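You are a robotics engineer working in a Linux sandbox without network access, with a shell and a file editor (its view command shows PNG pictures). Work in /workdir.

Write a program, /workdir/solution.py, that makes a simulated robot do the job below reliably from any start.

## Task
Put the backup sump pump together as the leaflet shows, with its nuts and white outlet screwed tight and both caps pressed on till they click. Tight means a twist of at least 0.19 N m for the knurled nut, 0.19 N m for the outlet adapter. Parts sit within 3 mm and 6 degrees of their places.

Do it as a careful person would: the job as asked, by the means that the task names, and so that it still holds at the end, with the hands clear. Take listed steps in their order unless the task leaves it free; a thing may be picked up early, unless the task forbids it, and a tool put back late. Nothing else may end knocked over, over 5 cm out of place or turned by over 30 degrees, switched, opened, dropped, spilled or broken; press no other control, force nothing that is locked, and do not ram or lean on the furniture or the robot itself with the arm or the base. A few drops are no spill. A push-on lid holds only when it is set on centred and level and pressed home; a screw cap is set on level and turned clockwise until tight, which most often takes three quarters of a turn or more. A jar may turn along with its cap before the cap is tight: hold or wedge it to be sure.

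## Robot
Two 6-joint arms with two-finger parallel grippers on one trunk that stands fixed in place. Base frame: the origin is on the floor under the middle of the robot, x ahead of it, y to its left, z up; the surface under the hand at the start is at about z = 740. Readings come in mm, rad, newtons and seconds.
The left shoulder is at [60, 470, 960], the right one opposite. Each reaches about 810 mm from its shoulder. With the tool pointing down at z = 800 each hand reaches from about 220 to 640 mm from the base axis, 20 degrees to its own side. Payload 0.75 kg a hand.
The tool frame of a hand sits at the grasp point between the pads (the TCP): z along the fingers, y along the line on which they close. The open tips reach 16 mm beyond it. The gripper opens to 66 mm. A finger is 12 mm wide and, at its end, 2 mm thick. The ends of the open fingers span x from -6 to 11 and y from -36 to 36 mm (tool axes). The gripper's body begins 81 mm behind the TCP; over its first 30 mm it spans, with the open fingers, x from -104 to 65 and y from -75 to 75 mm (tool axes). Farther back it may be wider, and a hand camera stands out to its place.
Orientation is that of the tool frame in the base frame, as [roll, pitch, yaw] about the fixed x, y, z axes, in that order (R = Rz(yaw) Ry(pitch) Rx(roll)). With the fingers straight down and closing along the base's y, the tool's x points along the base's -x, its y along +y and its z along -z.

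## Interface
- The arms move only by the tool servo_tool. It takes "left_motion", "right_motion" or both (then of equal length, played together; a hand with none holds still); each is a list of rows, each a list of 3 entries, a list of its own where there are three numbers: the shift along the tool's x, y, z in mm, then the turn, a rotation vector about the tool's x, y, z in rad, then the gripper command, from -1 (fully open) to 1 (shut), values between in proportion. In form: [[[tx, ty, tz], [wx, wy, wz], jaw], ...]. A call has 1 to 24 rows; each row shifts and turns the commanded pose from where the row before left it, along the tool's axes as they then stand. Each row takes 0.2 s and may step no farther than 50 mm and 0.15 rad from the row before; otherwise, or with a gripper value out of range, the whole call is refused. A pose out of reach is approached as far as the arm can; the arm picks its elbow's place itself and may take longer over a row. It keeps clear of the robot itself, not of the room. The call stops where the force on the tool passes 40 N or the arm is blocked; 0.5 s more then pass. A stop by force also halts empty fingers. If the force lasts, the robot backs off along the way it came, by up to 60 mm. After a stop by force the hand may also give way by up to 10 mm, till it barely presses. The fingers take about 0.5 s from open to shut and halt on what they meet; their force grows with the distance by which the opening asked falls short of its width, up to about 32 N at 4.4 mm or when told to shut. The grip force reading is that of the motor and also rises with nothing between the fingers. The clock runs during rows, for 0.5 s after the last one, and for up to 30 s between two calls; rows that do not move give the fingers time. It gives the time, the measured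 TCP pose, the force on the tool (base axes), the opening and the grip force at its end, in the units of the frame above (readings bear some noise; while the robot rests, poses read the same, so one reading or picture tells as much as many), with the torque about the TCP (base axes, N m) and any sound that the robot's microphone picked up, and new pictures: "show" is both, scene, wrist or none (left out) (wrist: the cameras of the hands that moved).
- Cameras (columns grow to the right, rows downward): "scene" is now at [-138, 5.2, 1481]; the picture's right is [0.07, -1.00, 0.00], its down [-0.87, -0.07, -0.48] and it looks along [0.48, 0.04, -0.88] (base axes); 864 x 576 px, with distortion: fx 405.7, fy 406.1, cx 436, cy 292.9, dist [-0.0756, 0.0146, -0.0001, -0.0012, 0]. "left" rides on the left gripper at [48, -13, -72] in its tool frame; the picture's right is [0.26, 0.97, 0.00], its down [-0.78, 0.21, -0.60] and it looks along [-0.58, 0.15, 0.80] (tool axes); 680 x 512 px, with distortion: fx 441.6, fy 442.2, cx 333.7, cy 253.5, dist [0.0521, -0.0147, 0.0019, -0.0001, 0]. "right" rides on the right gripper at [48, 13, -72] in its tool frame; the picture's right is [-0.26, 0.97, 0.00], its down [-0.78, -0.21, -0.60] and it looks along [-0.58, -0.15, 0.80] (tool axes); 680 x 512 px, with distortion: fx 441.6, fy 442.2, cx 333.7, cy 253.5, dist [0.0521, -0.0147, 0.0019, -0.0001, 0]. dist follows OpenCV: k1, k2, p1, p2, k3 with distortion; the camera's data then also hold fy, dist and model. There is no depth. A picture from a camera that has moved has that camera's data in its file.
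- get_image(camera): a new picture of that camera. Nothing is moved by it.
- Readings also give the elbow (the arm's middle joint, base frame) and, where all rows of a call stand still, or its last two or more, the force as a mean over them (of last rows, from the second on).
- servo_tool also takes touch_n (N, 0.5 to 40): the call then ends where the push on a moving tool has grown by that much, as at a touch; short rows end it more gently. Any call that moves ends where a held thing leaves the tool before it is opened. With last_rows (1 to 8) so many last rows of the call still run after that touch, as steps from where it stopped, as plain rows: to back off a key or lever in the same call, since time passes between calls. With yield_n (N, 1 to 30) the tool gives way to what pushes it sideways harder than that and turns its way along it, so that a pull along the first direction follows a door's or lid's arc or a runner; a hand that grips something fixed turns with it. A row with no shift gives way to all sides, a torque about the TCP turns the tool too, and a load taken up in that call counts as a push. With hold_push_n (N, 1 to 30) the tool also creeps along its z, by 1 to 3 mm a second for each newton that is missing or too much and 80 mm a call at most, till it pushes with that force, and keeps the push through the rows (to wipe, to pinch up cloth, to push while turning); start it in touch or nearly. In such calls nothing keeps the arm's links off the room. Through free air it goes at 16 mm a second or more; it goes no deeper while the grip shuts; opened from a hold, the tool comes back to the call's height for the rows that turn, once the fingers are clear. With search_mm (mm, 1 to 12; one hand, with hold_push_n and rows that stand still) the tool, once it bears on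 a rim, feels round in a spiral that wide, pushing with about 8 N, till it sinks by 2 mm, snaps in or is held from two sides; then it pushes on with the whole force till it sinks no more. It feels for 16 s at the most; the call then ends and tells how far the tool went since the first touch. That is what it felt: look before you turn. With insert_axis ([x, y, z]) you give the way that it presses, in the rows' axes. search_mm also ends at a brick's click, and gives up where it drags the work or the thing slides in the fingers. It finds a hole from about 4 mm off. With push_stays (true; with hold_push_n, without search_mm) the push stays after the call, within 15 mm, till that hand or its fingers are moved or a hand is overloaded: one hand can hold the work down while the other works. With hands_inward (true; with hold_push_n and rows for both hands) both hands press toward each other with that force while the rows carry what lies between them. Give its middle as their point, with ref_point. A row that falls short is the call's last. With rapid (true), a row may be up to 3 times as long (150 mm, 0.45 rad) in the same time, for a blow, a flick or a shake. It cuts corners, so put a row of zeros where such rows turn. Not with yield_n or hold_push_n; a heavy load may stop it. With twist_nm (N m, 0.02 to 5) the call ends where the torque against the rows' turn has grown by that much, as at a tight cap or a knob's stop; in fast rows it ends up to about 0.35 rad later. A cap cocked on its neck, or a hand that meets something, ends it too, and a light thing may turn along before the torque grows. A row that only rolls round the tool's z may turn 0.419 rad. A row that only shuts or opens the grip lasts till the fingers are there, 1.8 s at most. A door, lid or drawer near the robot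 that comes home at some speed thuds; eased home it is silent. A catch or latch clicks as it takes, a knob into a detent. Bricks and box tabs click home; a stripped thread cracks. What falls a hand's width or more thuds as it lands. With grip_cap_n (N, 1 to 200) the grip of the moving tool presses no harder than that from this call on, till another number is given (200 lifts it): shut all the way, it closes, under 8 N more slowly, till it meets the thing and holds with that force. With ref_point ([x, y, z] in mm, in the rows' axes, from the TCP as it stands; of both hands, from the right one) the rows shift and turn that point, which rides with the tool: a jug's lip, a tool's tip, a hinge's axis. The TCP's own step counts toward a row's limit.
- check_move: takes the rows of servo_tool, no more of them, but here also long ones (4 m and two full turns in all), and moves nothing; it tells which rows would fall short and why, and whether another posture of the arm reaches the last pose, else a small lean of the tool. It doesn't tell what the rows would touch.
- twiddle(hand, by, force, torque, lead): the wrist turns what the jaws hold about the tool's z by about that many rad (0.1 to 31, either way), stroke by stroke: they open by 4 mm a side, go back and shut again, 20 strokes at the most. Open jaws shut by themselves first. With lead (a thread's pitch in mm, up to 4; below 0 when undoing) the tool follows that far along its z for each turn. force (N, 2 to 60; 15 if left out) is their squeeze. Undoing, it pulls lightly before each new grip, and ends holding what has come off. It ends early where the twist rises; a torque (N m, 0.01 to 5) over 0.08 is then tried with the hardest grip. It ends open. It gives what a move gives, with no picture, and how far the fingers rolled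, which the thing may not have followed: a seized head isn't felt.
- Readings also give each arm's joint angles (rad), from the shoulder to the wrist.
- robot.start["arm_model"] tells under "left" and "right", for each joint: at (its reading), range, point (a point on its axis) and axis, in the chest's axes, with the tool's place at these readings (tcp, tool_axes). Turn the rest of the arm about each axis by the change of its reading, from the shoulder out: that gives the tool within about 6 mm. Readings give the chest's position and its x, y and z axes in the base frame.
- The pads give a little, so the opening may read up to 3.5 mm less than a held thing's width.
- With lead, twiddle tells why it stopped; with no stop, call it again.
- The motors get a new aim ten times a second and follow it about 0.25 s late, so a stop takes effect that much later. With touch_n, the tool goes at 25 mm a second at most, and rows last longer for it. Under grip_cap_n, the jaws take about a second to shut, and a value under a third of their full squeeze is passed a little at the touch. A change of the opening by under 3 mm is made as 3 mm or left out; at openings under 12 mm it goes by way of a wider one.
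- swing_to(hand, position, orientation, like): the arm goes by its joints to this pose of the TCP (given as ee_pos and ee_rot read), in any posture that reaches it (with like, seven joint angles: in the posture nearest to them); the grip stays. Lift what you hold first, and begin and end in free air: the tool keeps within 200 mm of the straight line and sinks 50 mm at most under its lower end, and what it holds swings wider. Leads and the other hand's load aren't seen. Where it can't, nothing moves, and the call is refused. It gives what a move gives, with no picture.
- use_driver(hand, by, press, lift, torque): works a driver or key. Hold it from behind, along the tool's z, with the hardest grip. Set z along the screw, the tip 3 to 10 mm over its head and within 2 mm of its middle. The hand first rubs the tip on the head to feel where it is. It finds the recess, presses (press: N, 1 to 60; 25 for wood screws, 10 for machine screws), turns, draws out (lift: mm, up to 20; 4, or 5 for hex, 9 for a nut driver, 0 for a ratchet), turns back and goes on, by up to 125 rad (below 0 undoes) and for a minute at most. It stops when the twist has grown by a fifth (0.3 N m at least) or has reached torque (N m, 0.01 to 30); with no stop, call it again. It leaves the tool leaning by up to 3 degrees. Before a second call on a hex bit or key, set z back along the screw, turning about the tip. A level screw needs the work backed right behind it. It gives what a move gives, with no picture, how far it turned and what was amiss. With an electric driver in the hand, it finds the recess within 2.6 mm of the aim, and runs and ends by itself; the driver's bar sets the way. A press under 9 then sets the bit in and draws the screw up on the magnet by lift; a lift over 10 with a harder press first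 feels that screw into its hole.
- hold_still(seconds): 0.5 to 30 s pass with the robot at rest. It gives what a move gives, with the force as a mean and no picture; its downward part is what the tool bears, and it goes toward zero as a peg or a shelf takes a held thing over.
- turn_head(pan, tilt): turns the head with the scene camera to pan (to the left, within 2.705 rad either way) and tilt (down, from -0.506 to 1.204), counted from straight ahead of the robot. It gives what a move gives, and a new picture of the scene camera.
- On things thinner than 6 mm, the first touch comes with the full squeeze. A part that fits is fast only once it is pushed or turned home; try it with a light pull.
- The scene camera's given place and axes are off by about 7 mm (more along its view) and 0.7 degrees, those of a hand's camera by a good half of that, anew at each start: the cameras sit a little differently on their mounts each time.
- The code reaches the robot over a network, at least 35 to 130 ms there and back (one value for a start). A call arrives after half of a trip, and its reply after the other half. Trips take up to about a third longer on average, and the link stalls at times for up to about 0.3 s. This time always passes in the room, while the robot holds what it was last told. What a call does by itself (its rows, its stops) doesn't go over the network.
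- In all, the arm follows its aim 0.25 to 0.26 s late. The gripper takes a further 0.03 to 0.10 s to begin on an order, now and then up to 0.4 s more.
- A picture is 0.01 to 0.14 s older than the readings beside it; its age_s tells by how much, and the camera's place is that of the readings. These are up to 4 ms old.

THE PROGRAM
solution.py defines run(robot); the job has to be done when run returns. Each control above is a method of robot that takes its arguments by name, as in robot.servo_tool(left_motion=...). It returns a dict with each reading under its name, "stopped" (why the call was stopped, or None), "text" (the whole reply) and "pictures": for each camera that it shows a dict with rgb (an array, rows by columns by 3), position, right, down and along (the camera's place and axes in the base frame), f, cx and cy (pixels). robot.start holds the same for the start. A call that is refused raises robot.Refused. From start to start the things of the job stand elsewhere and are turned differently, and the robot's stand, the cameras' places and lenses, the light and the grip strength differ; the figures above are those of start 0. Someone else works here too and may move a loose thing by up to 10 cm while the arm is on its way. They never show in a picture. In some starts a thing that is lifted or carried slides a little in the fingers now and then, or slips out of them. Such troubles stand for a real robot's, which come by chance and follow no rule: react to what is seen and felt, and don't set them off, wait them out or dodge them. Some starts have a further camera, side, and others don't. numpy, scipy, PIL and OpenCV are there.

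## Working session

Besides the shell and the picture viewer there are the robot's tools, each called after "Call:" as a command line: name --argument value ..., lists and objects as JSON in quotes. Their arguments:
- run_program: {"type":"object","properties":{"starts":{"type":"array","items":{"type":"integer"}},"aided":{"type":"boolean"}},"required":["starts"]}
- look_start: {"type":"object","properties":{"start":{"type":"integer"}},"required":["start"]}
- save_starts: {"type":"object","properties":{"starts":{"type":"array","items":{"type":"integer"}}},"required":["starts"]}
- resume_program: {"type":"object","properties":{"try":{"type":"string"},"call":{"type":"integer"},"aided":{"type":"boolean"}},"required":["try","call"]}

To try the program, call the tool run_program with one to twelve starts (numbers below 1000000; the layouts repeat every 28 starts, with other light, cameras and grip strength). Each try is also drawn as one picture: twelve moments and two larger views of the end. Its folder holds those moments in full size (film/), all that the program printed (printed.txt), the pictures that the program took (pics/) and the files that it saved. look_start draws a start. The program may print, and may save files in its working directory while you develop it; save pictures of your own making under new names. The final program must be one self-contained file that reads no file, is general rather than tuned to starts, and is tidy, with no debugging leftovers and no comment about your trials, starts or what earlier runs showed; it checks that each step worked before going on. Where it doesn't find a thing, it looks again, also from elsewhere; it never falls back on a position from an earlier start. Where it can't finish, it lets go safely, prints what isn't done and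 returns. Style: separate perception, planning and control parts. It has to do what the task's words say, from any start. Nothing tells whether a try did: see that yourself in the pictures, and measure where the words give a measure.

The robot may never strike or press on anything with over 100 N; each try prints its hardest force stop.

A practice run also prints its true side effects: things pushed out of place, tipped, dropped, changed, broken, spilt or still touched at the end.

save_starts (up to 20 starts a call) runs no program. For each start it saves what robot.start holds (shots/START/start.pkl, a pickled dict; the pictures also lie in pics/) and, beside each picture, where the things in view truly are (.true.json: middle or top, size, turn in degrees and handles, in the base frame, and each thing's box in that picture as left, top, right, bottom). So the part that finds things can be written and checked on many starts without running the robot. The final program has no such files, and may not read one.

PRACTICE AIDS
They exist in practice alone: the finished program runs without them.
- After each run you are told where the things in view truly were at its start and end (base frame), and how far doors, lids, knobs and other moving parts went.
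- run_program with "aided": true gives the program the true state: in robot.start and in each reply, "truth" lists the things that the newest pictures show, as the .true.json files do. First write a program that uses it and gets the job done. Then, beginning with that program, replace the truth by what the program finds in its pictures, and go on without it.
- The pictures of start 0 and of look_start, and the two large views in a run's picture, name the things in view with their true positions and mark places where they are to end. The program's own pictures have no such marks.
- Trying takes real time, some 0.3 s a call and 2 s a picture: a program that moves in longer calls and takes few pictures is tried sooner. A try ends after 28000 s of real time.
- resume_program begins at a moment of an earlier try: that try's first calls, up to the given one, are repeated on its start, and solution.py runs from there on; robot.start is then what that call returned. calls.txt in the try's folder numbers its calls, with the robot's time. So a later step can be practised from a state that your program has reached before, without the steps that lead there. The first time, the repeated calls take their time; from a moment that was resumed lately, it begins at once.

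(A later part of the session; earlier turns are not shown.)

```bash
cd /workdir/dev; cat src/00_head.py src/10_geometry.py src/20_parts.py
```

```text
"""Assemble the backup sump pump with two soft arms and their hand cameras.

The file has five parts: geometry, the parts of the pump, perception, planning and control.
Lengths are in mm and angles in rad; a pose is a 4 x 4 matrix.
"""
import itertools
import re
from dataclasses import dataclass

import cv2
import numpy as np
from scipy import ndimage
from scipy.optimize import least_squares
from scipy.spatial.distance import cdist
from scipy.spatial.transform import Rotation


# ======================================================================================
# Geometry
# ======================================================================================

X, Y, Z = range(3)
TABLE = 740.0
SIDE = {'left': 1.0, 'right': -1.0}
OTHER = {'left': 'right', 'right': 'left'}
SHOULDER = {hand: np.array([60.0, 470.0 * side, 960.0]) for hand, side in SIDE.items()}
JOINT_AXES = (Z, Y, Y, Z, Y, Z)
JOINT_ORIGINS = ((0, 0, 0), (0, 0, 0), (60, 0, 300), (0, 0, 200), (0, 0, 100), (0, 0, 105))
UPPER_ARM, FOREARM, HAND_LENGTH = np.hypot(60, 300), 300.0, 200.0
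ELBOW_STRAIGHT = np.arctan2(60, 300)
LINK_MASSES = ((1, 0.8, (20, 0, 200)), (2, 0.4, (0, 0, 100)), (3, 0.45, (0, 0, 60)), (5, 0.9, (0, 0, 0)))
FINGERTIP = 16.0
PAD_TIP = np.array([3.0, 0.0, FINGERTIP])
OPEN = 66.0
UP = np.array([0.0, 0.0, 1.0])


def turn(axis, angle):
    angle = np.asarray(angle, float)
    pose = np.tile(np.eye(4), angle.shape + (1, 1))
    i, j = (axis + 1) % 3, (axis + 2) % 3
    pose[..., i, i] = pose[..., j, j] = np.cos(angle)
    pose[..., j, i] = np.sin(angle)
    pose[..., i, j] = -np.sin(angle)
    return pose


def shift(offset):
    offset = np.asarray(offset, float)
    pose = np.tile(np.eye(4), offset.shape[:-1] + (1, 1))
    pose[..., :3, 3] = offset
    return pose


def lift(height):
    return shift(np.multiply.outer(height, (0, 0, 1)))


def inverse(pose):
    return np.linalg.inv(pose)


def carry(pose, points):
    """Points of a frame, in the frame that holds the pose."""
    return points @ np.swapaxes(pose[..., :3, :3], -1, -2) + pose[..., None, :3, 3]


def spot(pose, point):
    return pose[..., :3, :3] @ np.asarray(point, float) + pose[..., :3, 3]


def from_twist(twist):
    pose = shift(twist[:3])
    pose[:3, :3] = Rotation.from_rotvec(twist[3:]).as_matrix()
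    return pose


def to_twist(pose):
    return np.r_[pose[:3, 3], Rotation.from_matrix(pose[:3, :3]).as_rotvec()]


def adjoint(pose):
    """Matrix that takes a twist from a frame into the frame that holds its pose."""
    result = np.kron(np.eye(2), pose[:3, :3])
    result[:3, 3:] = np.cross(pose[:3, 3], pose[:3, :3], axis=0)
    return result


def norm(vectors):
    return np.linalg.norm(vectors, axis=-1)


def unit(vectors):
    return vectors / np.maximum(norm(vectors), 1e-9)[..., None]


def wrap(angle):
    return (angle + np.pi) % (2 * np.pi) - np.pi


def bearing(vector):
    return np.arctan2(vector[..., 1], vector[..., 0])


def heading(angle):
    return np.stack([np.cos(angle), np.sin(angle), 0 * angle], -1)


def tilt_of(pose):
    return np.arccos(np.clip(pose[..., 2, 2], -1, 1))


def pointing(yaw, lean):
    """Tool turned fingers down, closing level, with the fingers leaning towards the bearing yaw."""
    return turn(Z, yaw) @ turn(Y, np.pi - np.asarray(lean))


def link_frames(joints):
    """Frames of the six joints and of the tool, seen from the shoulder."""
    frames, pose = [], np.eye(4)
    for i, (axis, origin) in enumerate(zip(JOINT_AXES, JOINT_ORIGINS)):
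        pose = pose @ shift(origin) @ turn(axis, joints[..., i])
        frames.append(pose)
    return frames + [pose @ lift(HAND_LENGTH - JOINT_ORIGINS[5][2])]


def joints_for(pose):
    """Joint angles, elbow up, for tool poses seen from the shoulder; the elbow is straight if out of reach."""
    wrist = spot(pose, (0, 0, -HAND_LENGTH))
    cosine = (norm(wrist) ** 2 - UPPER_ARM ** 2 - FOREARM ** 2) / (2 * UPPER_ARM * FOREARM)
    bend = np.arccos(np.clip(cosine, -1, 1))
    waist, elbow = bearing(wrist), bend + ELBOW_STRAIGHT
    shoulder = (np.arctan2(norm(wrist[..., :2]), wrist[..., 2]) - ELBOW_STRAIGHT
                - np.arctan2(FOREARM * np.sin(bend), UPPER_ARM + FOREARM * np.cos(bend)))
    rest = turn(Y, -shoulder - elbow) @ turn(Z, -waist) @ pose
    return np.stack([waist, shoulder, elbow, bearing(rest[..., :3, 2]), tilt_of(rest),
                     np.arctan2(rest[..., 2, 1], -rest[..., 2, 0])], -1)


def tip_motion(joints):
    """How the fingertips shift and turn for a turn of each joint."""
    frames = link_frames(joints)
    tip = spot(frames[6], PAD_TIP)
    return np.array([np.r_[np.cross(frame[:3, axis], tip - frame[:3, 3]), frame[:3, axis]]
                     for frame, axis in zip(frames, JOINT_AXES)]).T


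def gravity_torques(joints, masses=LINK_MASSES):
    """Torque in N m that masses (link, kg, centre), by default the arm's own, put on each joint."""
    frames = link_frames(joints)
    torques = np.zeros(np.shape(joints))
    for link, mass, centre in masses:
        for i in range(link + 1):
            lever, axis = spot(frames[link], centre) - frames[i][..., :3, 3], frames[i][..., :3, JOINT_AXES[i]]
            torques[..., i] += (axis[..., 1] * lever[..., 0] - axis[..., 0] * lever[..., 1]) * mass * 9.81e-3
    return torques


def load_torques(joints, mass):
    return gravity_torques(joints, [(5, mass, (0, 0, HAND_LENGTH - JOINT_ORIGINS[5][2]))])


def shoulder_torque(joints, mass):
    return (gravity_torques(joints) + load_torques(joints, mass))[..., 1]


def finger_corners(length):
    """Corners (x, distance outside the opening) of a finger's section at a length from its tip."""
    back, front = -1.8 - 0.354 * length, 8 + 0.204 * length
    inner, outer = 0.097 * length, 2.3 + 0.424 * length
    return np.array([(back, inner), (front, inner), (front, outer), (back, outer)])


def finger_point(side, corner, length, width):
    x, outside = finger_corners(length)[corner]
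    return np.array([x, side * (width / 2 + outside), FINGERTIP - length])


def hand_spheres(hand, width):
    """Spheres (x, y, z, radius) that fill the gripper, in the tool frame."""
    spheres = [(x, y, -97, 18) for x in (-8, 8) for y in np.linspace(-63, 63, 6)]
    spheres += [(55, -13 * SIDE[hand], -88, 15), (-82, 0, -125, 30), (-45, 0, -125, 22), (0, 0, -130, 33),
                (0, 0, -165, 33), (0, 0, -200, 38)]
    for side in (-1, 1):
        spheres += [(x, side * (width / 2 + 21), -64, 15) for x in (-18, 0, 18)]
        for length in (1.5, 5, 9.5, 15, 22, 30, 40, 52, 66):
            (back, inner), _, (front, outer), _ = finger_corners(length)
            radius = (outer - inner) / 2
            spheres += [(x, side * (width / 2 + inner + radius), FINGERTIP - length, radius)
                        for x in np.linspace(back + 0.8 * radius, front - 0.8 * radius, 3)]
    return np.array(spheres)


def corner_distance(a, b):
    """Signed distance from the region where both a and b are negative."""
    return np.hypot(np.maximum(a, 0), np.maximum(b, 0)) + np.minimum(np.maximum(a, b), 0)


# ======================================================================================
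# The parts of the pump
# ======================================================================================

MATERIALS = ('table', 'wood', 'mirror', 'dark', 'steel', 'brass', 'white', 'grey', 'green', 'yellow', 'red', 'orange',
             'blue')


class Shape:
    """A rigid thing made of upright bodies of revolution and of boxes.

    A body is (x, y, profile). Its profile names materials and lists (radius, height) corners, from the
    bottom round the outside to the top. A box is (low corner, high corner, yaw, material). The solids are
    upright tubes (x, y, inner radius, outer radius, bottom, top) that stand in for it in collision checks.
    """

    def __init__(self, *bodies, boxes=(), solids=None):
        faces, rims = [], []
        for x, y, profile in bodies:
            corners, material = [], 0
            for entry in profile:
                if isinstance(entry, str):
                    material = MATERIALS.index(entry)
                else:
                    corners.append((*entry, material))
            faces += [(x, y, *a[:2], *b) for a, b in zip(corners, corners[1:])]
            normals = [unit(np.array([b[1] - a[1], a[0] - b[0]])) for a, b in zip(corners, corners[1:])]
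            for corner, below, above in zip(corners, normals[:1] + normals, normals + normals[-1:]):
                if corner[0] > 0 and (below @ above < 0.99 or below is above):
                    rims.append((x, y, *corner[:2], *unit(below + above)))
        self.faces, self.rims = np.array(faces, float).reshape(-1, 7), np.array(rims, float).reshape(-1, 6)
        self.boxes = [(np.array(low, float), np.array(high, float), turn(Z, yaw)[:3, :3]) for low, high, yaw, _ in boxes]
        self.materials = np.array([face[6] for face in faces] + [MATERIALS.index(box[3]) for box in boxes])
        self.hull = self.outline(np.array([0.0, 0.0, 1e4]), 8.0)[0]
        self.height, self.radius = self.hull[:, 2].max(), norm(self.hull[:, :2]).max()
        self.solids = np.array(solids or [(0, 0, 0, self.radius, 0, self.height)], float)
        self.round = len(bodies) == 1 and not boxes

    def distance(self, points):
        """Signed distance of points from the solids."""
        x, y, z = np.moveaxis(points.astype(np.float32), -1, 0)[..., None]
        cx, cy, inner, outer, low, high = self.solids.astype(np.float32).T
        radius = np.hypot(x - cx, y - cy)
        across = np.maximum(radius - outer, np.where(inner > 0, inner - radius, -np.inf))
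        return corner_distance(across, np.maximum(z - high, low - z)).min(-1)

    def cast(self, origin, rays):
        """Distance along each ray to the shape (infinite for a miss) and the face that it meets."""
        x, y, r0, z0, r1, z1, _ = self.faces.T
        ox, oy, (dx, dy, dz) = origin[0] - x, origin[1] - y, rays.T[:, :, None]
        flat = z0 == z1
        with np.errstate(all='ignore'):
            slope = np.where(flat, 0, (r1 - r0) / (z1 - z0))
            radius = r0 + slope * (origin[2] - z0)
            a, b = dx * dx + dy * dy - (slope * dz) ** 2, ox * dx + oy * dy - radius * slope * dz
            root = np.sqrt(b * b - a * (ox * ox + oy * oy - radius * radius))
            depth = np.full(a.shape, np.inf)
            for t in ((-b - root) / a, (-b + root) / a):
                z = origin[2] + t * dz
                depth = np.where(~flat & (t > 0) & ((z - z0) * (z - z1) <= 0) & (t < depth), t, depth)
            t = (z0 - origin[2]) / dz
            radius = np.hypot(ox + t * dx, oy + t * dy)
            depth = np.where(flat & (t > 0) & ((radius - r0) * (radius - r1) <= 0), t, depth)
            for low, high, axes in self.boxes:
                a, b = (low - origin @ axes) / (rays @ axes), (high - origin @ axes) / (rays @ axes)
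                near, far = np.minimum(a, b).max(1), np.maximum(a, b).min(1)
                depth = np.c_[depth, np.where((near < far) & (near > 0), near, np.inf)]
        return depth.min(1), depth.argmin(1)

    def outline(self, eye, step):
        """Points, tangents and outward normals of all lines that may show as edges from the eye."""
        lines = []

        def add(points, tangents, normals):
            lines.append(np.hstack(np.broadcast_arrays(points, tangents, normals)))

        def add_straight(start, end, normal):
            count = max(1, int(norm(end - start) / step))
            add(start + np.outer((np.arange(count) + 0.5) / count, end - start), unit(end - start), normal)

        for x, y, radius, z, outward, upward in self.rims:
            count = int(np.clip(2 * np.pi * radius / step, 8, 120))
            radial = heading((np.arange(count) + 0.5) * 2 * np.pi / count)
            add((x, y, z) + radius * radial, np.cross(UP, radial), outward * radial + upward * UP)
        for x, y, r0, z0, r1, z1, _ in self.faces:
            outward, upward = unit(np.array([z1 - z0, r0 - r1]))
            sight = eye - (x, y, z0)
            if outward > 0.2 and z1 - z0 > 0.7 * step:
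                cosine = (r0 - upward * sight[2] / outward) / max(norm(sight[:2]), 1e-6)
                for radial in heading(bearing(sight) + np.arccos(cosine) * np.array([-1, 1])) if abs(cosine) < 1 else ():
                    add_straight((x, y, z0) + r0 * radial, (x, y, z1) + r1 * radial, outward * radial + upward * UP)
        for low, high, axes in self.boxes:
            for a, b in itertools.combinations(np.array(list(itertools.product((0, 1), repeat=3))), 2):
                if np.abs(a - b).sum() == 1:
                    add_straight(axes @ np.where(a, high, low), axes @ np.where(b, high, low), axes @ unit(a + b - 1.0))
        return np.hsplit(np.vstack(lines), 3)


def lathe(*profile, solids=None):
    return Shape((0, 0, profile), solids=solids)


STUD_ANGLES = np.radians([90, 210, 330])
STUDS = 64 * heading(STUD_ANGLES)[:, :2]
OUTLET, SOCKET = (118.0, 0.0), (-116.0, 0.0)
PINS = ((-8.0, 0.0), (8.0, 0.0))
PLAIN = ('shaft', 'rack')
IN_RACK = {'shaft': (60.0, 0.0, 4.0), 'rod': (-60.0, 0.0, 4.0)}

SHAPES = {
    'housing': Shape(
        (0, 0, ['dark', (0, 0), (73, 0), (76, 3), (76, 43), (74, 46), (44, 46), (44, 50), (41, 50), (41, 22),
                (4.5, 22), (4.5, 2)]),
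        (*OUTLET, ['dark', (0, 0), (25, 0), (25, 50), (19.6, 50), 'brass', (19.6, 60), (17.8, 62), (14.7, 62),
                   (14.7, 42), 'dark', (9, 42), (9, 10)]),
        (*SOCKET, ['dark', (0, 0), (15, 0), (15, 30), (6.5, 30), (4.7, 28.5), (4.7, 5)]),
        *[(x, y, ['dark', (2.8, 46), (2.8, 70), 'steel', (2.8, 83), (2, 84), (0, 84)]) for x, y in STUDS],
        boxes=[((70, -15, 0), (98, 15, 30), 0, 'dark'), ((-105, -9, 0), (-70, 9, 17), 0, 'dark')],
        solids=[(0, 0, 0, 76, 0, 22), (0, 0, 41, 76, 0, 46), (0, 0, 41, 44, 0, 50), (85, 0, 0, 17, 0, 30),
                (*OUTLET, 0, 25, 0, 42), (*OUTLET, 14.7, 25, 0, 50), (*OUTLET, 14.7, 19.6, 0, 62),
                (*SOCKET, 0, 15, 0, 30), (-82, 0, 0, 10, 0, 17), (-95, 0, 0, 10, 0, 17),
                *[(x, y, 0, 3, 0, 84) for x, y in STUDS]]),
    'shaft': lathe('mirror', (0, 0), (2.7, 0), (4, 1.5), (4, 74.5), 'steel', (2.7, 76), (0, 76)),
    'impeller': lathe('yellow', (4.3, 0), (38, 0), (38, 3), (12, 3), (12, 18), 'mirror', (12, 34), 'dark', (12, 49.5),
                      (10, 52), (4.3, 52), (4.3, 0), solids=[(0, 0, 0, 38, 0, 14), (0, 0, 0, 12, 0, 52)]),
    'ring': lathe('red', (45.7, 0), (53, 0), (53, 6), (45.7, 6), (45.7, 0), solids=[(0, 0, 45.7, 53, 0, 6)]),
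    'motor': Shape(
        (0, 0, ['green', (0, 0), (55, 0), (55, 5.5), (28, 5.5), (28, 60), (26, 62), (20, 62), 'dark', (20, 67), (0, 67)]),
        *[(x, y, ['green', (3.3, 0), (10, 0), (10, 20), (3.3, 20), 'dark', (3.3, 0)]) for x, y in STUDS],
        *[(x, y, ['brass', (2.9, 67), (2.9, 73), (0, 73)]) for x, y in PINS],
        solids=[(0, 0, 0, 55, 0, 12), (0, 0, 0, 28, 0, 62), (0, 0, 0, 20, 0, 67), (0, 0, 0, 11, 0, 73),
                *[(x, y, 0, 10, 0, 20) for x, y in STUDS]]),
    'nut': lathe('mirror', (3, 0), (8, 0), (8, 3.9), (12, 3.9), (12, 16.6), 'steel', (3, 16.6), 'dark', (3, 0)),
    'poppet': lathe('blue', (0, 0), (6.3, 0), (6.3, 8), (13.4, 8), (13.4, 12), (5.9, 12), (5.9, 37), (5, 38), (0, 38),
                    solids=[(0, 0, 0, 13.4, 0, 12), (0, 0, 0, 5.9, 0, 38)]),
    'adapter': lathe('white', (20, 0), (25.8, 0), (25.8, 24), (21.5, 24), (21.5, 47), (18, 47), (17, 45.5), (17, 25),
                     (10.7, 25), 'dark', (10.7, 12), solids=[(0, 0, 0, 25.8, 0, 24), (0, 0, 0, 21.5, 0, 47)]),
    'riser': lathe('grey', (13, 0), (15.5, 0), (16.7, 1.2), (16.7, 78.8), (15.5, 80), (13, 80), (13, 0)),
    'rod': lathe('brass', (0, 0), (2.7, 0), (4, 1.5), (4, 18), (6.2, 18), (6.2, 21), (4, 21), (4, 133.5), (2.7, 135),
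                 (0, 135), solids=[(0, 0, 0, 4, 0, 135), (0, 0, 0, 6.2, 18, 21)]),
    'bumper': lathe('dark', (4.3, 0), (11, 0), (11, 14), (4.3, 14), (4.3, 0)),
    'float': lathe('orange', (5.5, 0), (19, 0), (24, 5), (24, 45), (19, 50), (5.5, 50), (5.5, 0)),
    'cap': lathe('dark', (0, 0), (24.7, 0), (24.7, 17), (20, 20), (0, 20)),
    'stop': lathe('red', (0, 0), (10.4, 0), (10.4, 15.5), (8, 19), (0, 19)),
    'rack': Shape(
        *[(x, 0, ['dark', (radius, 22.05), (0, 22.05)]) for x, radius in ((-60, 4.5), (0, 7), (60, 4.5))],
        boxes=[((-85, -20, 21.5), (85, 20, 22), 0, 'wood'), ((-85, -20, 0), (85, 20, 21.5), 0, 'table')],
        solids=[(x, 0, 0, 23, 0, 22) for x in np.linspace(-70, 70, 7)]),
}
```

```bash
cd /workdir/dev; cat src/30_vision.py
```

```text
# ======================================================================================
# Perception: single pictures
# ======================================================================================

# Brightness, red over green and blue over green, as logarithms.
TONE_AXES = np.array([[1 / 3, 1 / 3, 1 / 3], [1, -1, 0], [0, -1, 1]], np.float32)
TONE_WEIGHTS = np.array([0.6, 1.3, 1.3])
# Each material's tone against that of the bench top, and its spread.
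TONES, TONE_SPREADS = np.array([
    [(-0.10, 0.00, 0.00), (0.22, 0.025, 0.03)],
    [(0.28, 0.00, 0.01), (0.12, 0.025, 0.03)],
    [(-0.30, 0.00, 0.02), (0.30, 0.04, 0.06)],
    [(-0.93, -0.08, 0.16), (0.38, 0.06, 0.08)],
    [(0.12, -0.10, 0.19), (0.36, 0.05, 0.07)],
    [(-0.50, 0.15, -0.50), (0.48, 0.10, 0.24)],
    [(0.05, -0.08, 0.15), (0.28, 0.035, 0.055)],
    [(-0.10, -0.09, 0.17), (0.24, 0.04, 0.06)],
    [(-0.58, -0.47, 0.13), (0.40, 0.14, 0.07)],
    [(-0.40, 0.24, -0.87), (0.36, 0.09, 0.34)],
    [(-0.52, 0.70, 0.00), (0.32, 0.18, 0.12)],
    [(-0.35, 0.50, -0.40), (0.30, 0.13, 0.18)],
    [(-0.48, -0.50, 0.66), (0.28, 0.14, 0.12)],
], np.float32).transpose(1, 0, 2)
SHINY = [MATERIALS.index(name) for name in ('mirror', 'steel', 'brass', 'grey')]
MIRROR = MATERIALS.index('mirror')
TONE_LOW, TONE_STEP, TONE_COUNT = np.float32([-2.0, -1.0, -1.8]), np.float32([0.1, 0.02, 0.025]), (32, 116, 120)


def likeness_tables():
    """For each material and each tone, how much that tone speaks for the material, from 0 to 1."""
    tones = TONE_LOW + TONE_STEP * np.indices(TONE_COUNT, np.float32).reshape(3, -1).T
    densities = np.array([(1 + (((tones - tone) / spread) ** 2).sum(1) / 8) ** -5.5 / spread.prod()
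                          for tone, spread in zip(TONES, TONE_SPREADS)])
    densities[MIRROR] = 0
    return densities / (0.9 * densities + 0.1 * densities.max(0) + 0.5 * densities[0] * (densities != densities[0]) + 4)


LIKENESS = likeness_tables()


class Picture:
    """One undistorted picture of a hand camera. Poses and points given to it are in the camera's frame."""

    def __init__(self, data):
        self.lens = np.array([[data['f'], 0, data['cx']], [0, data.get('fy', data['f']), data['cy']], [0, 0, 1.0]])
        distortion = np.array(data.get('dist', np.zeros(5)), float)
        self.rgb = cv2.undistort(np.ascontiguousarray(data['rgb']), self.lens, distortion)
        self.smooth = cv2.GaussianBlur(self.rgb.astype(np.float32), (0, 0), 0.7)
        self.tone = np.log(cv2.GaussianBlur(self.smooth, (0, 0), 0.8) + 12) @ TONE_AXES.T
        self.size = np.array(self.rgb.shape[1::-1])
        inside = cv2.undistort(np.full(self.rgb.shape[:2], 255, np.uint8), self.lens, distortion)
        self.free = cv2.erode(inside, np.ones((5, 5)), borderValue=0) > 250
        self.bench = np.zeros(3, np.float32)
        self.maps = {}
        self.data = data  # dev

    def project(self, points):
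        pixels = points @ self.lens.T
        return pixels[..., :2] / np.maximum(pixels[..., 2:], 1e-3)

    def rays(self, pixels):
        return unit(np.c_[pixels, np.ones(len(pixels))] @ np.linalg.inv(self.lens).T)

    def grid(self, step, low=(0, 0), high=None):
        high = self.size if high is None else high
        return np.stack(np.meshgrid(np.arange(low[0], high[0], step), np.arange(low[1], high[1], step)), -1)

    def at(self, layer, pixels):
        index = np.clip(np.rint(pixels), 0, self.size - 1).astype(int)
        return layer[index[..., 1], index[..., 0]]

    def mark(self, layer, points, margin):
        """Set a layer to 1 within the outline of the points and a margin round it."""
        if points[:, 2].mean() > 10:
            outline = cv2.convexHull(np.clip(self.project(points), -9000, 9000).astype(np.int32))
            cv2.fillConvexPoly(layer, outline, 1)
            cv2.polylines(layer, [outline], True, 1, 2 * margin)

    def hide_fingers(self, mount, width):
        hidden = np.zeros(self.free.shape, np.uint8)
        for side in (-1, 1):
            finger = [finger_point(side, corner, length, width) for corner in range(4) for length in (0, 80)]
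            root = [(x, side * (width / 2 + y), z) for y in (8, 34)
                    for x, z in ((15, -32), (26, -44), (30, -56), (30, -70), (-10, -70), (-10, -32))]
            for points in (finger, root):
                self.mark(hidden, carry(inverse(mount), np.array(points, float)), 4)
        self.free &= hidden == 0

    def hide_balls(self, centres, radii):
        hidden = np.zeros(self.free.shape, np.uint8)
        for centre, radius in zip(centres, radii):
            self.mark(hidden, centre + (radius + 2) * heading(np.arange(8) * np.pi / 4), 1)
        self.free &= hidden == 0

    def likeness(self, material):
        """Map from 0 to 1 of how much each pixel looks like the material."""
        if 'index' not in self.maps:
            index = np.rint((self.tone - self.bench - TONE_LOW) / TONE_STEP).astype(np.int32)
            self.maps['index'] = np.ravel_multi_index(np.moveaxis(index, -1, 0), TONE_COUNT, mode='clip')
        if material not in self.maps:
            self.maps[material] = LIKENESS[material][self.maps['index']]
        return self.maps[material]

    def find_edges(self, pixels, normals, behind, ahead, reach):
        """Offset along each normal to the likeliest edge between two materials, and its strength (0 for none)."""
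        line = pixels[:, None] + normals[:, None] * np.arange(-reach - 2, reach + 3)[:, None]
        along = normals[:, None, ::-1] * (1, -1)
        colour = sum(cv2.remap(self.smooth, (line + along * k).astype(np.float32), None, cv2.INTER_LINEAR,
                               borderMode=cv2.BORDER_REPLICATE) for k in (-1.5, 0, 1.5)) / 3
        step = colour[:, 2:] - colour[:, :-2]
        change = (step / ((colour[:, 2:] + colour[:, :-2]) / 2 + 12)) @ TONE_AXES.T * TONE_WEIGHTS
        expected = np.einsum('nsk,nk->ns', change, unit((TONES[ahead] - TONES[behind]) * TONE_WEIGHTS))
        shading, shiny = np.abs(change[..., 0]), np.isin(behind, SHINY) | np.isin(ahead, SHINY)
        expected = np.where(shiny[:, None], np.maximum(expected, 0.6 * shading), expected)
        contrast = np.where((behind == ahead)[:, None], shading, expected)[:, 1:-1].clip(0)
        size = norm(step)
        peak = (size[:, 1:-1] >= size[:, :-2]) & (size[:, 1:-1] > size[:, 2:]) & self.at(self.free, line[:, 2:-2])
        strength = peak * contrast / (contrast + 0.12)
        offsets = np.arange(-reach, reach + 1)
        best, rows = (strength * np.exp(-(offsets / reach) ** 2)).argmax(1), np.arange(len(pixels))
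        before, top, after = (size[rows, best + k] for k in range(3))
        fine = np.clip(0.5 * (before - after) / np.minimum(before - 2 * top + after, -1e-6), -0.5, 0.5)
        return offsets[best] + fine, strength[rows, best] * (strength[rows, best] > 0.13)


def nominal_mount(hand):
    axes = turn(Z, np.radians(-14.8) * SIDE[hand]) @ turn(Y, np.radians(-36.6)) @ turn(Z, np.pi / 2)
    return shift((48, -13 * SIDE[hand], -72)) @ axes


def fit_mount(hand, pictures):
    """The camera's true pose on the tool, from the edges of the open fingers."""
    points, directions, insides = [], [], []
    for side in (-1, 1):
        for start, end, count in (((0, 0), (1, 0), 5), ((2, 0), (2, 45), 16), ((0, 0), (0, 45), 16)):
            a, b = finger_point(side, *start, OPEN), finger_point(side, *end, OPEN)
            points += list(a + np.outer((np.arange(count) + 0.7) / (count + 0.4), b - a))
            directions += [b - a] * count
            insides += [(0, side * (OPEN / 2 + 6), -12)] * count
    points, directions, insides = np.array(points), np.array(directions), np.array(insides)
    dark, table = np.full(len(points), MATERIALS.index('dark')), np.zeros(len(points), int)

    def mount(error):
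        return shift(error[:3]) @ nominal_mount(hand) @ from_twist(np.r_[0, 0, 0, error[3:]])

    def seen(error, what):
        return pictures[0].project(carry(inverse(mount(error)), what))

    error = np.zeros(6)
    for reach in (40, 30, 20, 12, 8, 5, 4):
        pixels = seen(error, points)
        normals = unit(seen(error, points + 0.01 * directions) - pixels)[:, ::-1] * (-1, 1)
        normals *= np.sign(((pixels - seen(error, insides)) * normals).sum(1))[:, None]
        offsets, strengths = np.array([p.find_edges(pixels, normals, dark, table, reach) for p in pictures]).swapaxes(0, 1)
        weights = strengths * (strengths > 0.55) * pictures[0].at(pictures[0].free, pixels) / max(0.5, reach / 8)

        def misfit(trial):
            moved = ((seen(trial, points) - pixels) * normals).sum(1)
            return np.r_[((moved - offsets) * weights).ravel(), trial / (4, 3, 5, 0.006, 0.006, 0.006)]
        error = least_squares(misfit, error, loss='soft_l1', x_scale='jac').x
    return mount(error)


def cast_scene(scene, rays):
    """Depth, index in the scene (-1 for none), face and material that each ray meets first."""
    depth = np.full(len(rays), np.inf)
    owner, face, material = np.full(len(rays), -1), np.zeros(len(rays), int), np.zeros(len(rays), int)
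    for index, (shape, pose) in enumerate(scene):
        middle = spot(pose, (0, 0, shape.height / 2))
        near = np.flatnonzero(middle @ middle - (rays @ middle) ** 2 < shape.radius ** 2 + shape.height ** 2 / 4 + 4)
        if len(near):
            distance, hit = shape.cast(inverse(pose)[:3, 3], rays[near] @ pose[:3, :3])
            first = distance < depth[near]
            near, hit = near[first], hit[first]
            depth[near], owner[near], face[near], material[near] = distance[first], index, hit, shape.materials[hit]
    return depth, owner, face, material


def visible_edges(picture, shape, pose, others):
    """Edge points of a shape that the picture should show: points, pixels, normals and the materials on both sides."""
    eye = inverse(pose)[:3, 3]
    scene = [(shape, pose)] + others
    points, tangents, outward = shape.outline(eye, 5 * norm(eye - (0, 0, shape.height / 2)) / picture.lens[0, 0])
    placed = carry(pose, points + 0.08 * outward)
    shown = np.flatnonzero((placed[:, 2] > 20) & picture.at(picture.free, picture.project(placed)))
    shown = shown[cast_scene(scene, unit(placed[shown]))[0] > norm(placed[shown])]
    points, pixels = points[shown], picture.project(carry(pose, points[shown]))
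    normals = unit(picture.project(carry(pose, points + 0.1 * tangents[shown])) - pixels)[:, ::-1] * (-1, 1)
    beside = np.vstack([pixels + normals * offset for offset in (-0.6, 0.6, -2.2, 2.2)])
    _, owner, face, material = (layer.reshape(4, -1) for layer in cast_scene(scene, picture.rays(beside)))
    face = face + 1000 * owner
    clean = (face[0] != face[1]) & (material[:2] == material[2:]).all(0)
    clean &= (material[0] != material[1]) | (face[:2] == face[2:]).all(0)
    return points[clean], pixels[clean], normals[clean], material[0, clean], material[1, clean]


def pixel_motion(picture, pose, points, directions):
    """How far each point's pixel moves along a direction for each component of a twist in the shape's frame."""
    placed = carry(pose, points)
    gradient = directions * np.diag(picture.lens)[:2] / placed[:, 2:]
    gradient = np.c_[gradient, -(gradient * placed[:, :2]).sum(1) / placed[:, 2]] @ pose[:3, :3]
    return np.c_[gradient, np.cross(points, gradient)]


@dataclass
class Cover:
    """How well colours agree with a shape's silhouette."""
    score: float = 0.0
    offset: np.ndarray = None
    area: float = 0.0
    share: float = 0.0
    on_bench: float = 0.0


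def match_colours(picture, shape, pose, others, reach=0.0):
    """Slide a shape's silhouette by up to reach pixels to where its colours are inside it and not round it."""
    hull = carry(pose, shape.hull)
    if hull[:, 2].max() < 20:
        return Cover()
    corners = picture.project(hull[hull[:, 2] > 10])
    pad = 4 + 0.08 * min(np.ptp(corners, axis=0).max(), 400)
    low, high = np.maximum(corners.min(0) - pad, -reach - 30), np.minimum(corners.max(0) + pad, picture.size + reach + 30)
    if (high - low < 4).any():
        return Cover()
    step = max(1.2, np.sqrt((high - low).prod() / 2500))
    grid = picture.grid(step, low, high)
    pixels = grid.reshape(-1, 2)
    _, owner, _, material = cast_scene([(shape, pose)] + others, picture.rays(pixels))
    own = owner == 0
    spread = [ndimage.binary_dilation(own.reshape(grid.shape[:2]), iterations=k).ravel() for k in (1, 2 + int(3 / step))]
    band = spread[1] & ~spread[0] & (owner < 0)
    own &= material != MIRROR
    if own.sum() < 8:
        return Cover()
    inside, outside = (np.flatnonzero(mask)[::1 + mask.sum() // 300] for mask in (own, band))
    stride = max(1.0, reach / 10)
    offsets = picture.grid(stride, (-reach, -reach), (reach + 0.5, reach + 0.5)).reshape(-1, 2)

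    def mean_likeness(points, materials):
        moved = pixels[points] + offsets[:, None]
        free, value = picture.at(picture.free, moved), np.zeros(moved.shape[:2])
        for kind in np.unique(materials):
            value[:, materials == kind] = picture.at(picture.likeness(kind), moved[:, materials == kind])
        return (value * free).sum(1) / (free.sum(1) + 1e-6), free.sum(1) / max(len(points), 1)

    filled, share = mean_likeness(inside, material[inside])
    spilt, _ = mean_likeness(outside, np.full(len(outside), np.bincount(material[own]).argmax()))
    score = filled * (1 - 0.8 * spilt)
    best = (score * np.minimum(1, share / max(0.5 * share.max(), 1e-6)) - 0.05 * norm(offsets) / (reach + 1)).argmax()
    on_bench = mean_likeness(outside, np.zeros(len(outside), int))[0][best]
    return Cover(score[best], offsets[best], share[best] * own.sum() * step ** 2, share[best], on_bench)


def match_edges(picture, shape, pose, others, reach=0.0):
    """Slide a shape's edges by up to reach pixels to where the brightness changes most across them."""
    points, pixels, normals, _, _ = visible_edges(picture, shape, pose, others)
    if len(points) < 8:
        return Cover()
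    offsets = picture.grid(1.5, (-reach, -reach), (reach + 0.5, reach + 0.5)).reshape(-1, 2)
    moved = pixels + offsets[:, None]
    change = np.abs(picture.at(picture.tone[..., 0], moved + 1.5 * normals) - picture.at(picture.tone[..., 0], moved - 1.5 * normals))
    score = (picture.at(picture.free, moved) * change / (change + 0.06)).mean(1)
    best = (score - 0.1 * (norm(offsets) / (reach + 1)) ** 2).argmax()
    share = picture.at(picture.free, picture.project(carry(pose, shape.hull)) + offsets[best]).mean()
    return Cover(score[best], offsets[best], 20.0 * len(points), share, 1.0)


@dataclass
class Fit:
    """A shape's pose fitted to edges. The information and the pull are the edges' own, without the prior."""
    pose: np.ndarray
    information: np.ndarray
    pull: np.ndarray
    quality: float
    count: int
    surprise: float


def fit_edges(picture, shape, pose, prior, others, start=np.zeros(6), reach=6):
    """Fit a shape to a picture's edges, given the covariance of its pose; None if too little of it shows."""
    twist, stiffness = start.copy(), np.linalg.inv(prior)
    for reach in [r for r in (20, 13, 8, 5) if r <= reach] + [4, 3, 2]:
        fitted = pose @ from_twist(twist)
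        points, pixels, normals, behind, ahead = visible_edges(picture, shape, fitted, others)
        if len(points) < 8:
            return None
        offsets, strengths = picture.find_edges(pixels, normals, behind, ahead, reach)
        motion = pixel_motion(picture, fitted, points, normals)
        blur = np.hypot(0.35, 0.2 * picture.lens[0, 0] / carry(fitted, points)[:, 2])
        faint = np.isin(behind, (0, MIRROR)) & np.isin(ahead, (0, MIRROR))
        step = np.zeros(6)
        for width in (reach, reach / 2, reach / 3, reach / 4):
            misfit = offsets - motion @ step
            weights = np.where(faint, 0.4, 1) * strengths / (1 + (misfit / np.maximum(width, 1.5 * blur)) ** 2) ** 2
            weights = weights / blur ** 2 / max(1.0, weights.sum() / 14)
            information = motion.T @ (motion * weights[:, None])
            step = np.linalg.solve(information + stiffness, motion.T @ (weights * offsets) - stiffness @ twist)
        twist = twist + step
    misfit = offsets - motion @ step
    importance = np.where(faint | (behind == ahead), 0.3, 1.0)
    quality = importance @ ((strengths > 0) & (np.abs(misfit) < 0.6 + 1.5 * blur)) / importance.sum()
    return Fit(pose @ from_twist(twist), information, motion.T @ (weights * misfit), quality, len(points),
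               twist @ stiffness @ twist)


def twist_for_offset(picture, shape, pose, prior, offset):
    """The likeliest twist that moves a shape's middle by an offset in pixels, and that middle's uncertainty."""
    hull = carry(pose, shape.hull)
    shown = (hull[:, 2] > 20) & picture.at(picture.free, picture.project(hull))
    middle = np.tile((shape.hull[shown] if shown.any() else shape.hull).mean(0), (2, 1))
    motion = pixel_motion(picture, pose, middle, np.eye(2))
    spread = motion @ prior @ motion.T
    return prior @ motion.T @ np.linalg.solve(spread + np.eye(2), offset), np.sqrt(np.linalg.eigvalsh(spread)[-1])
```

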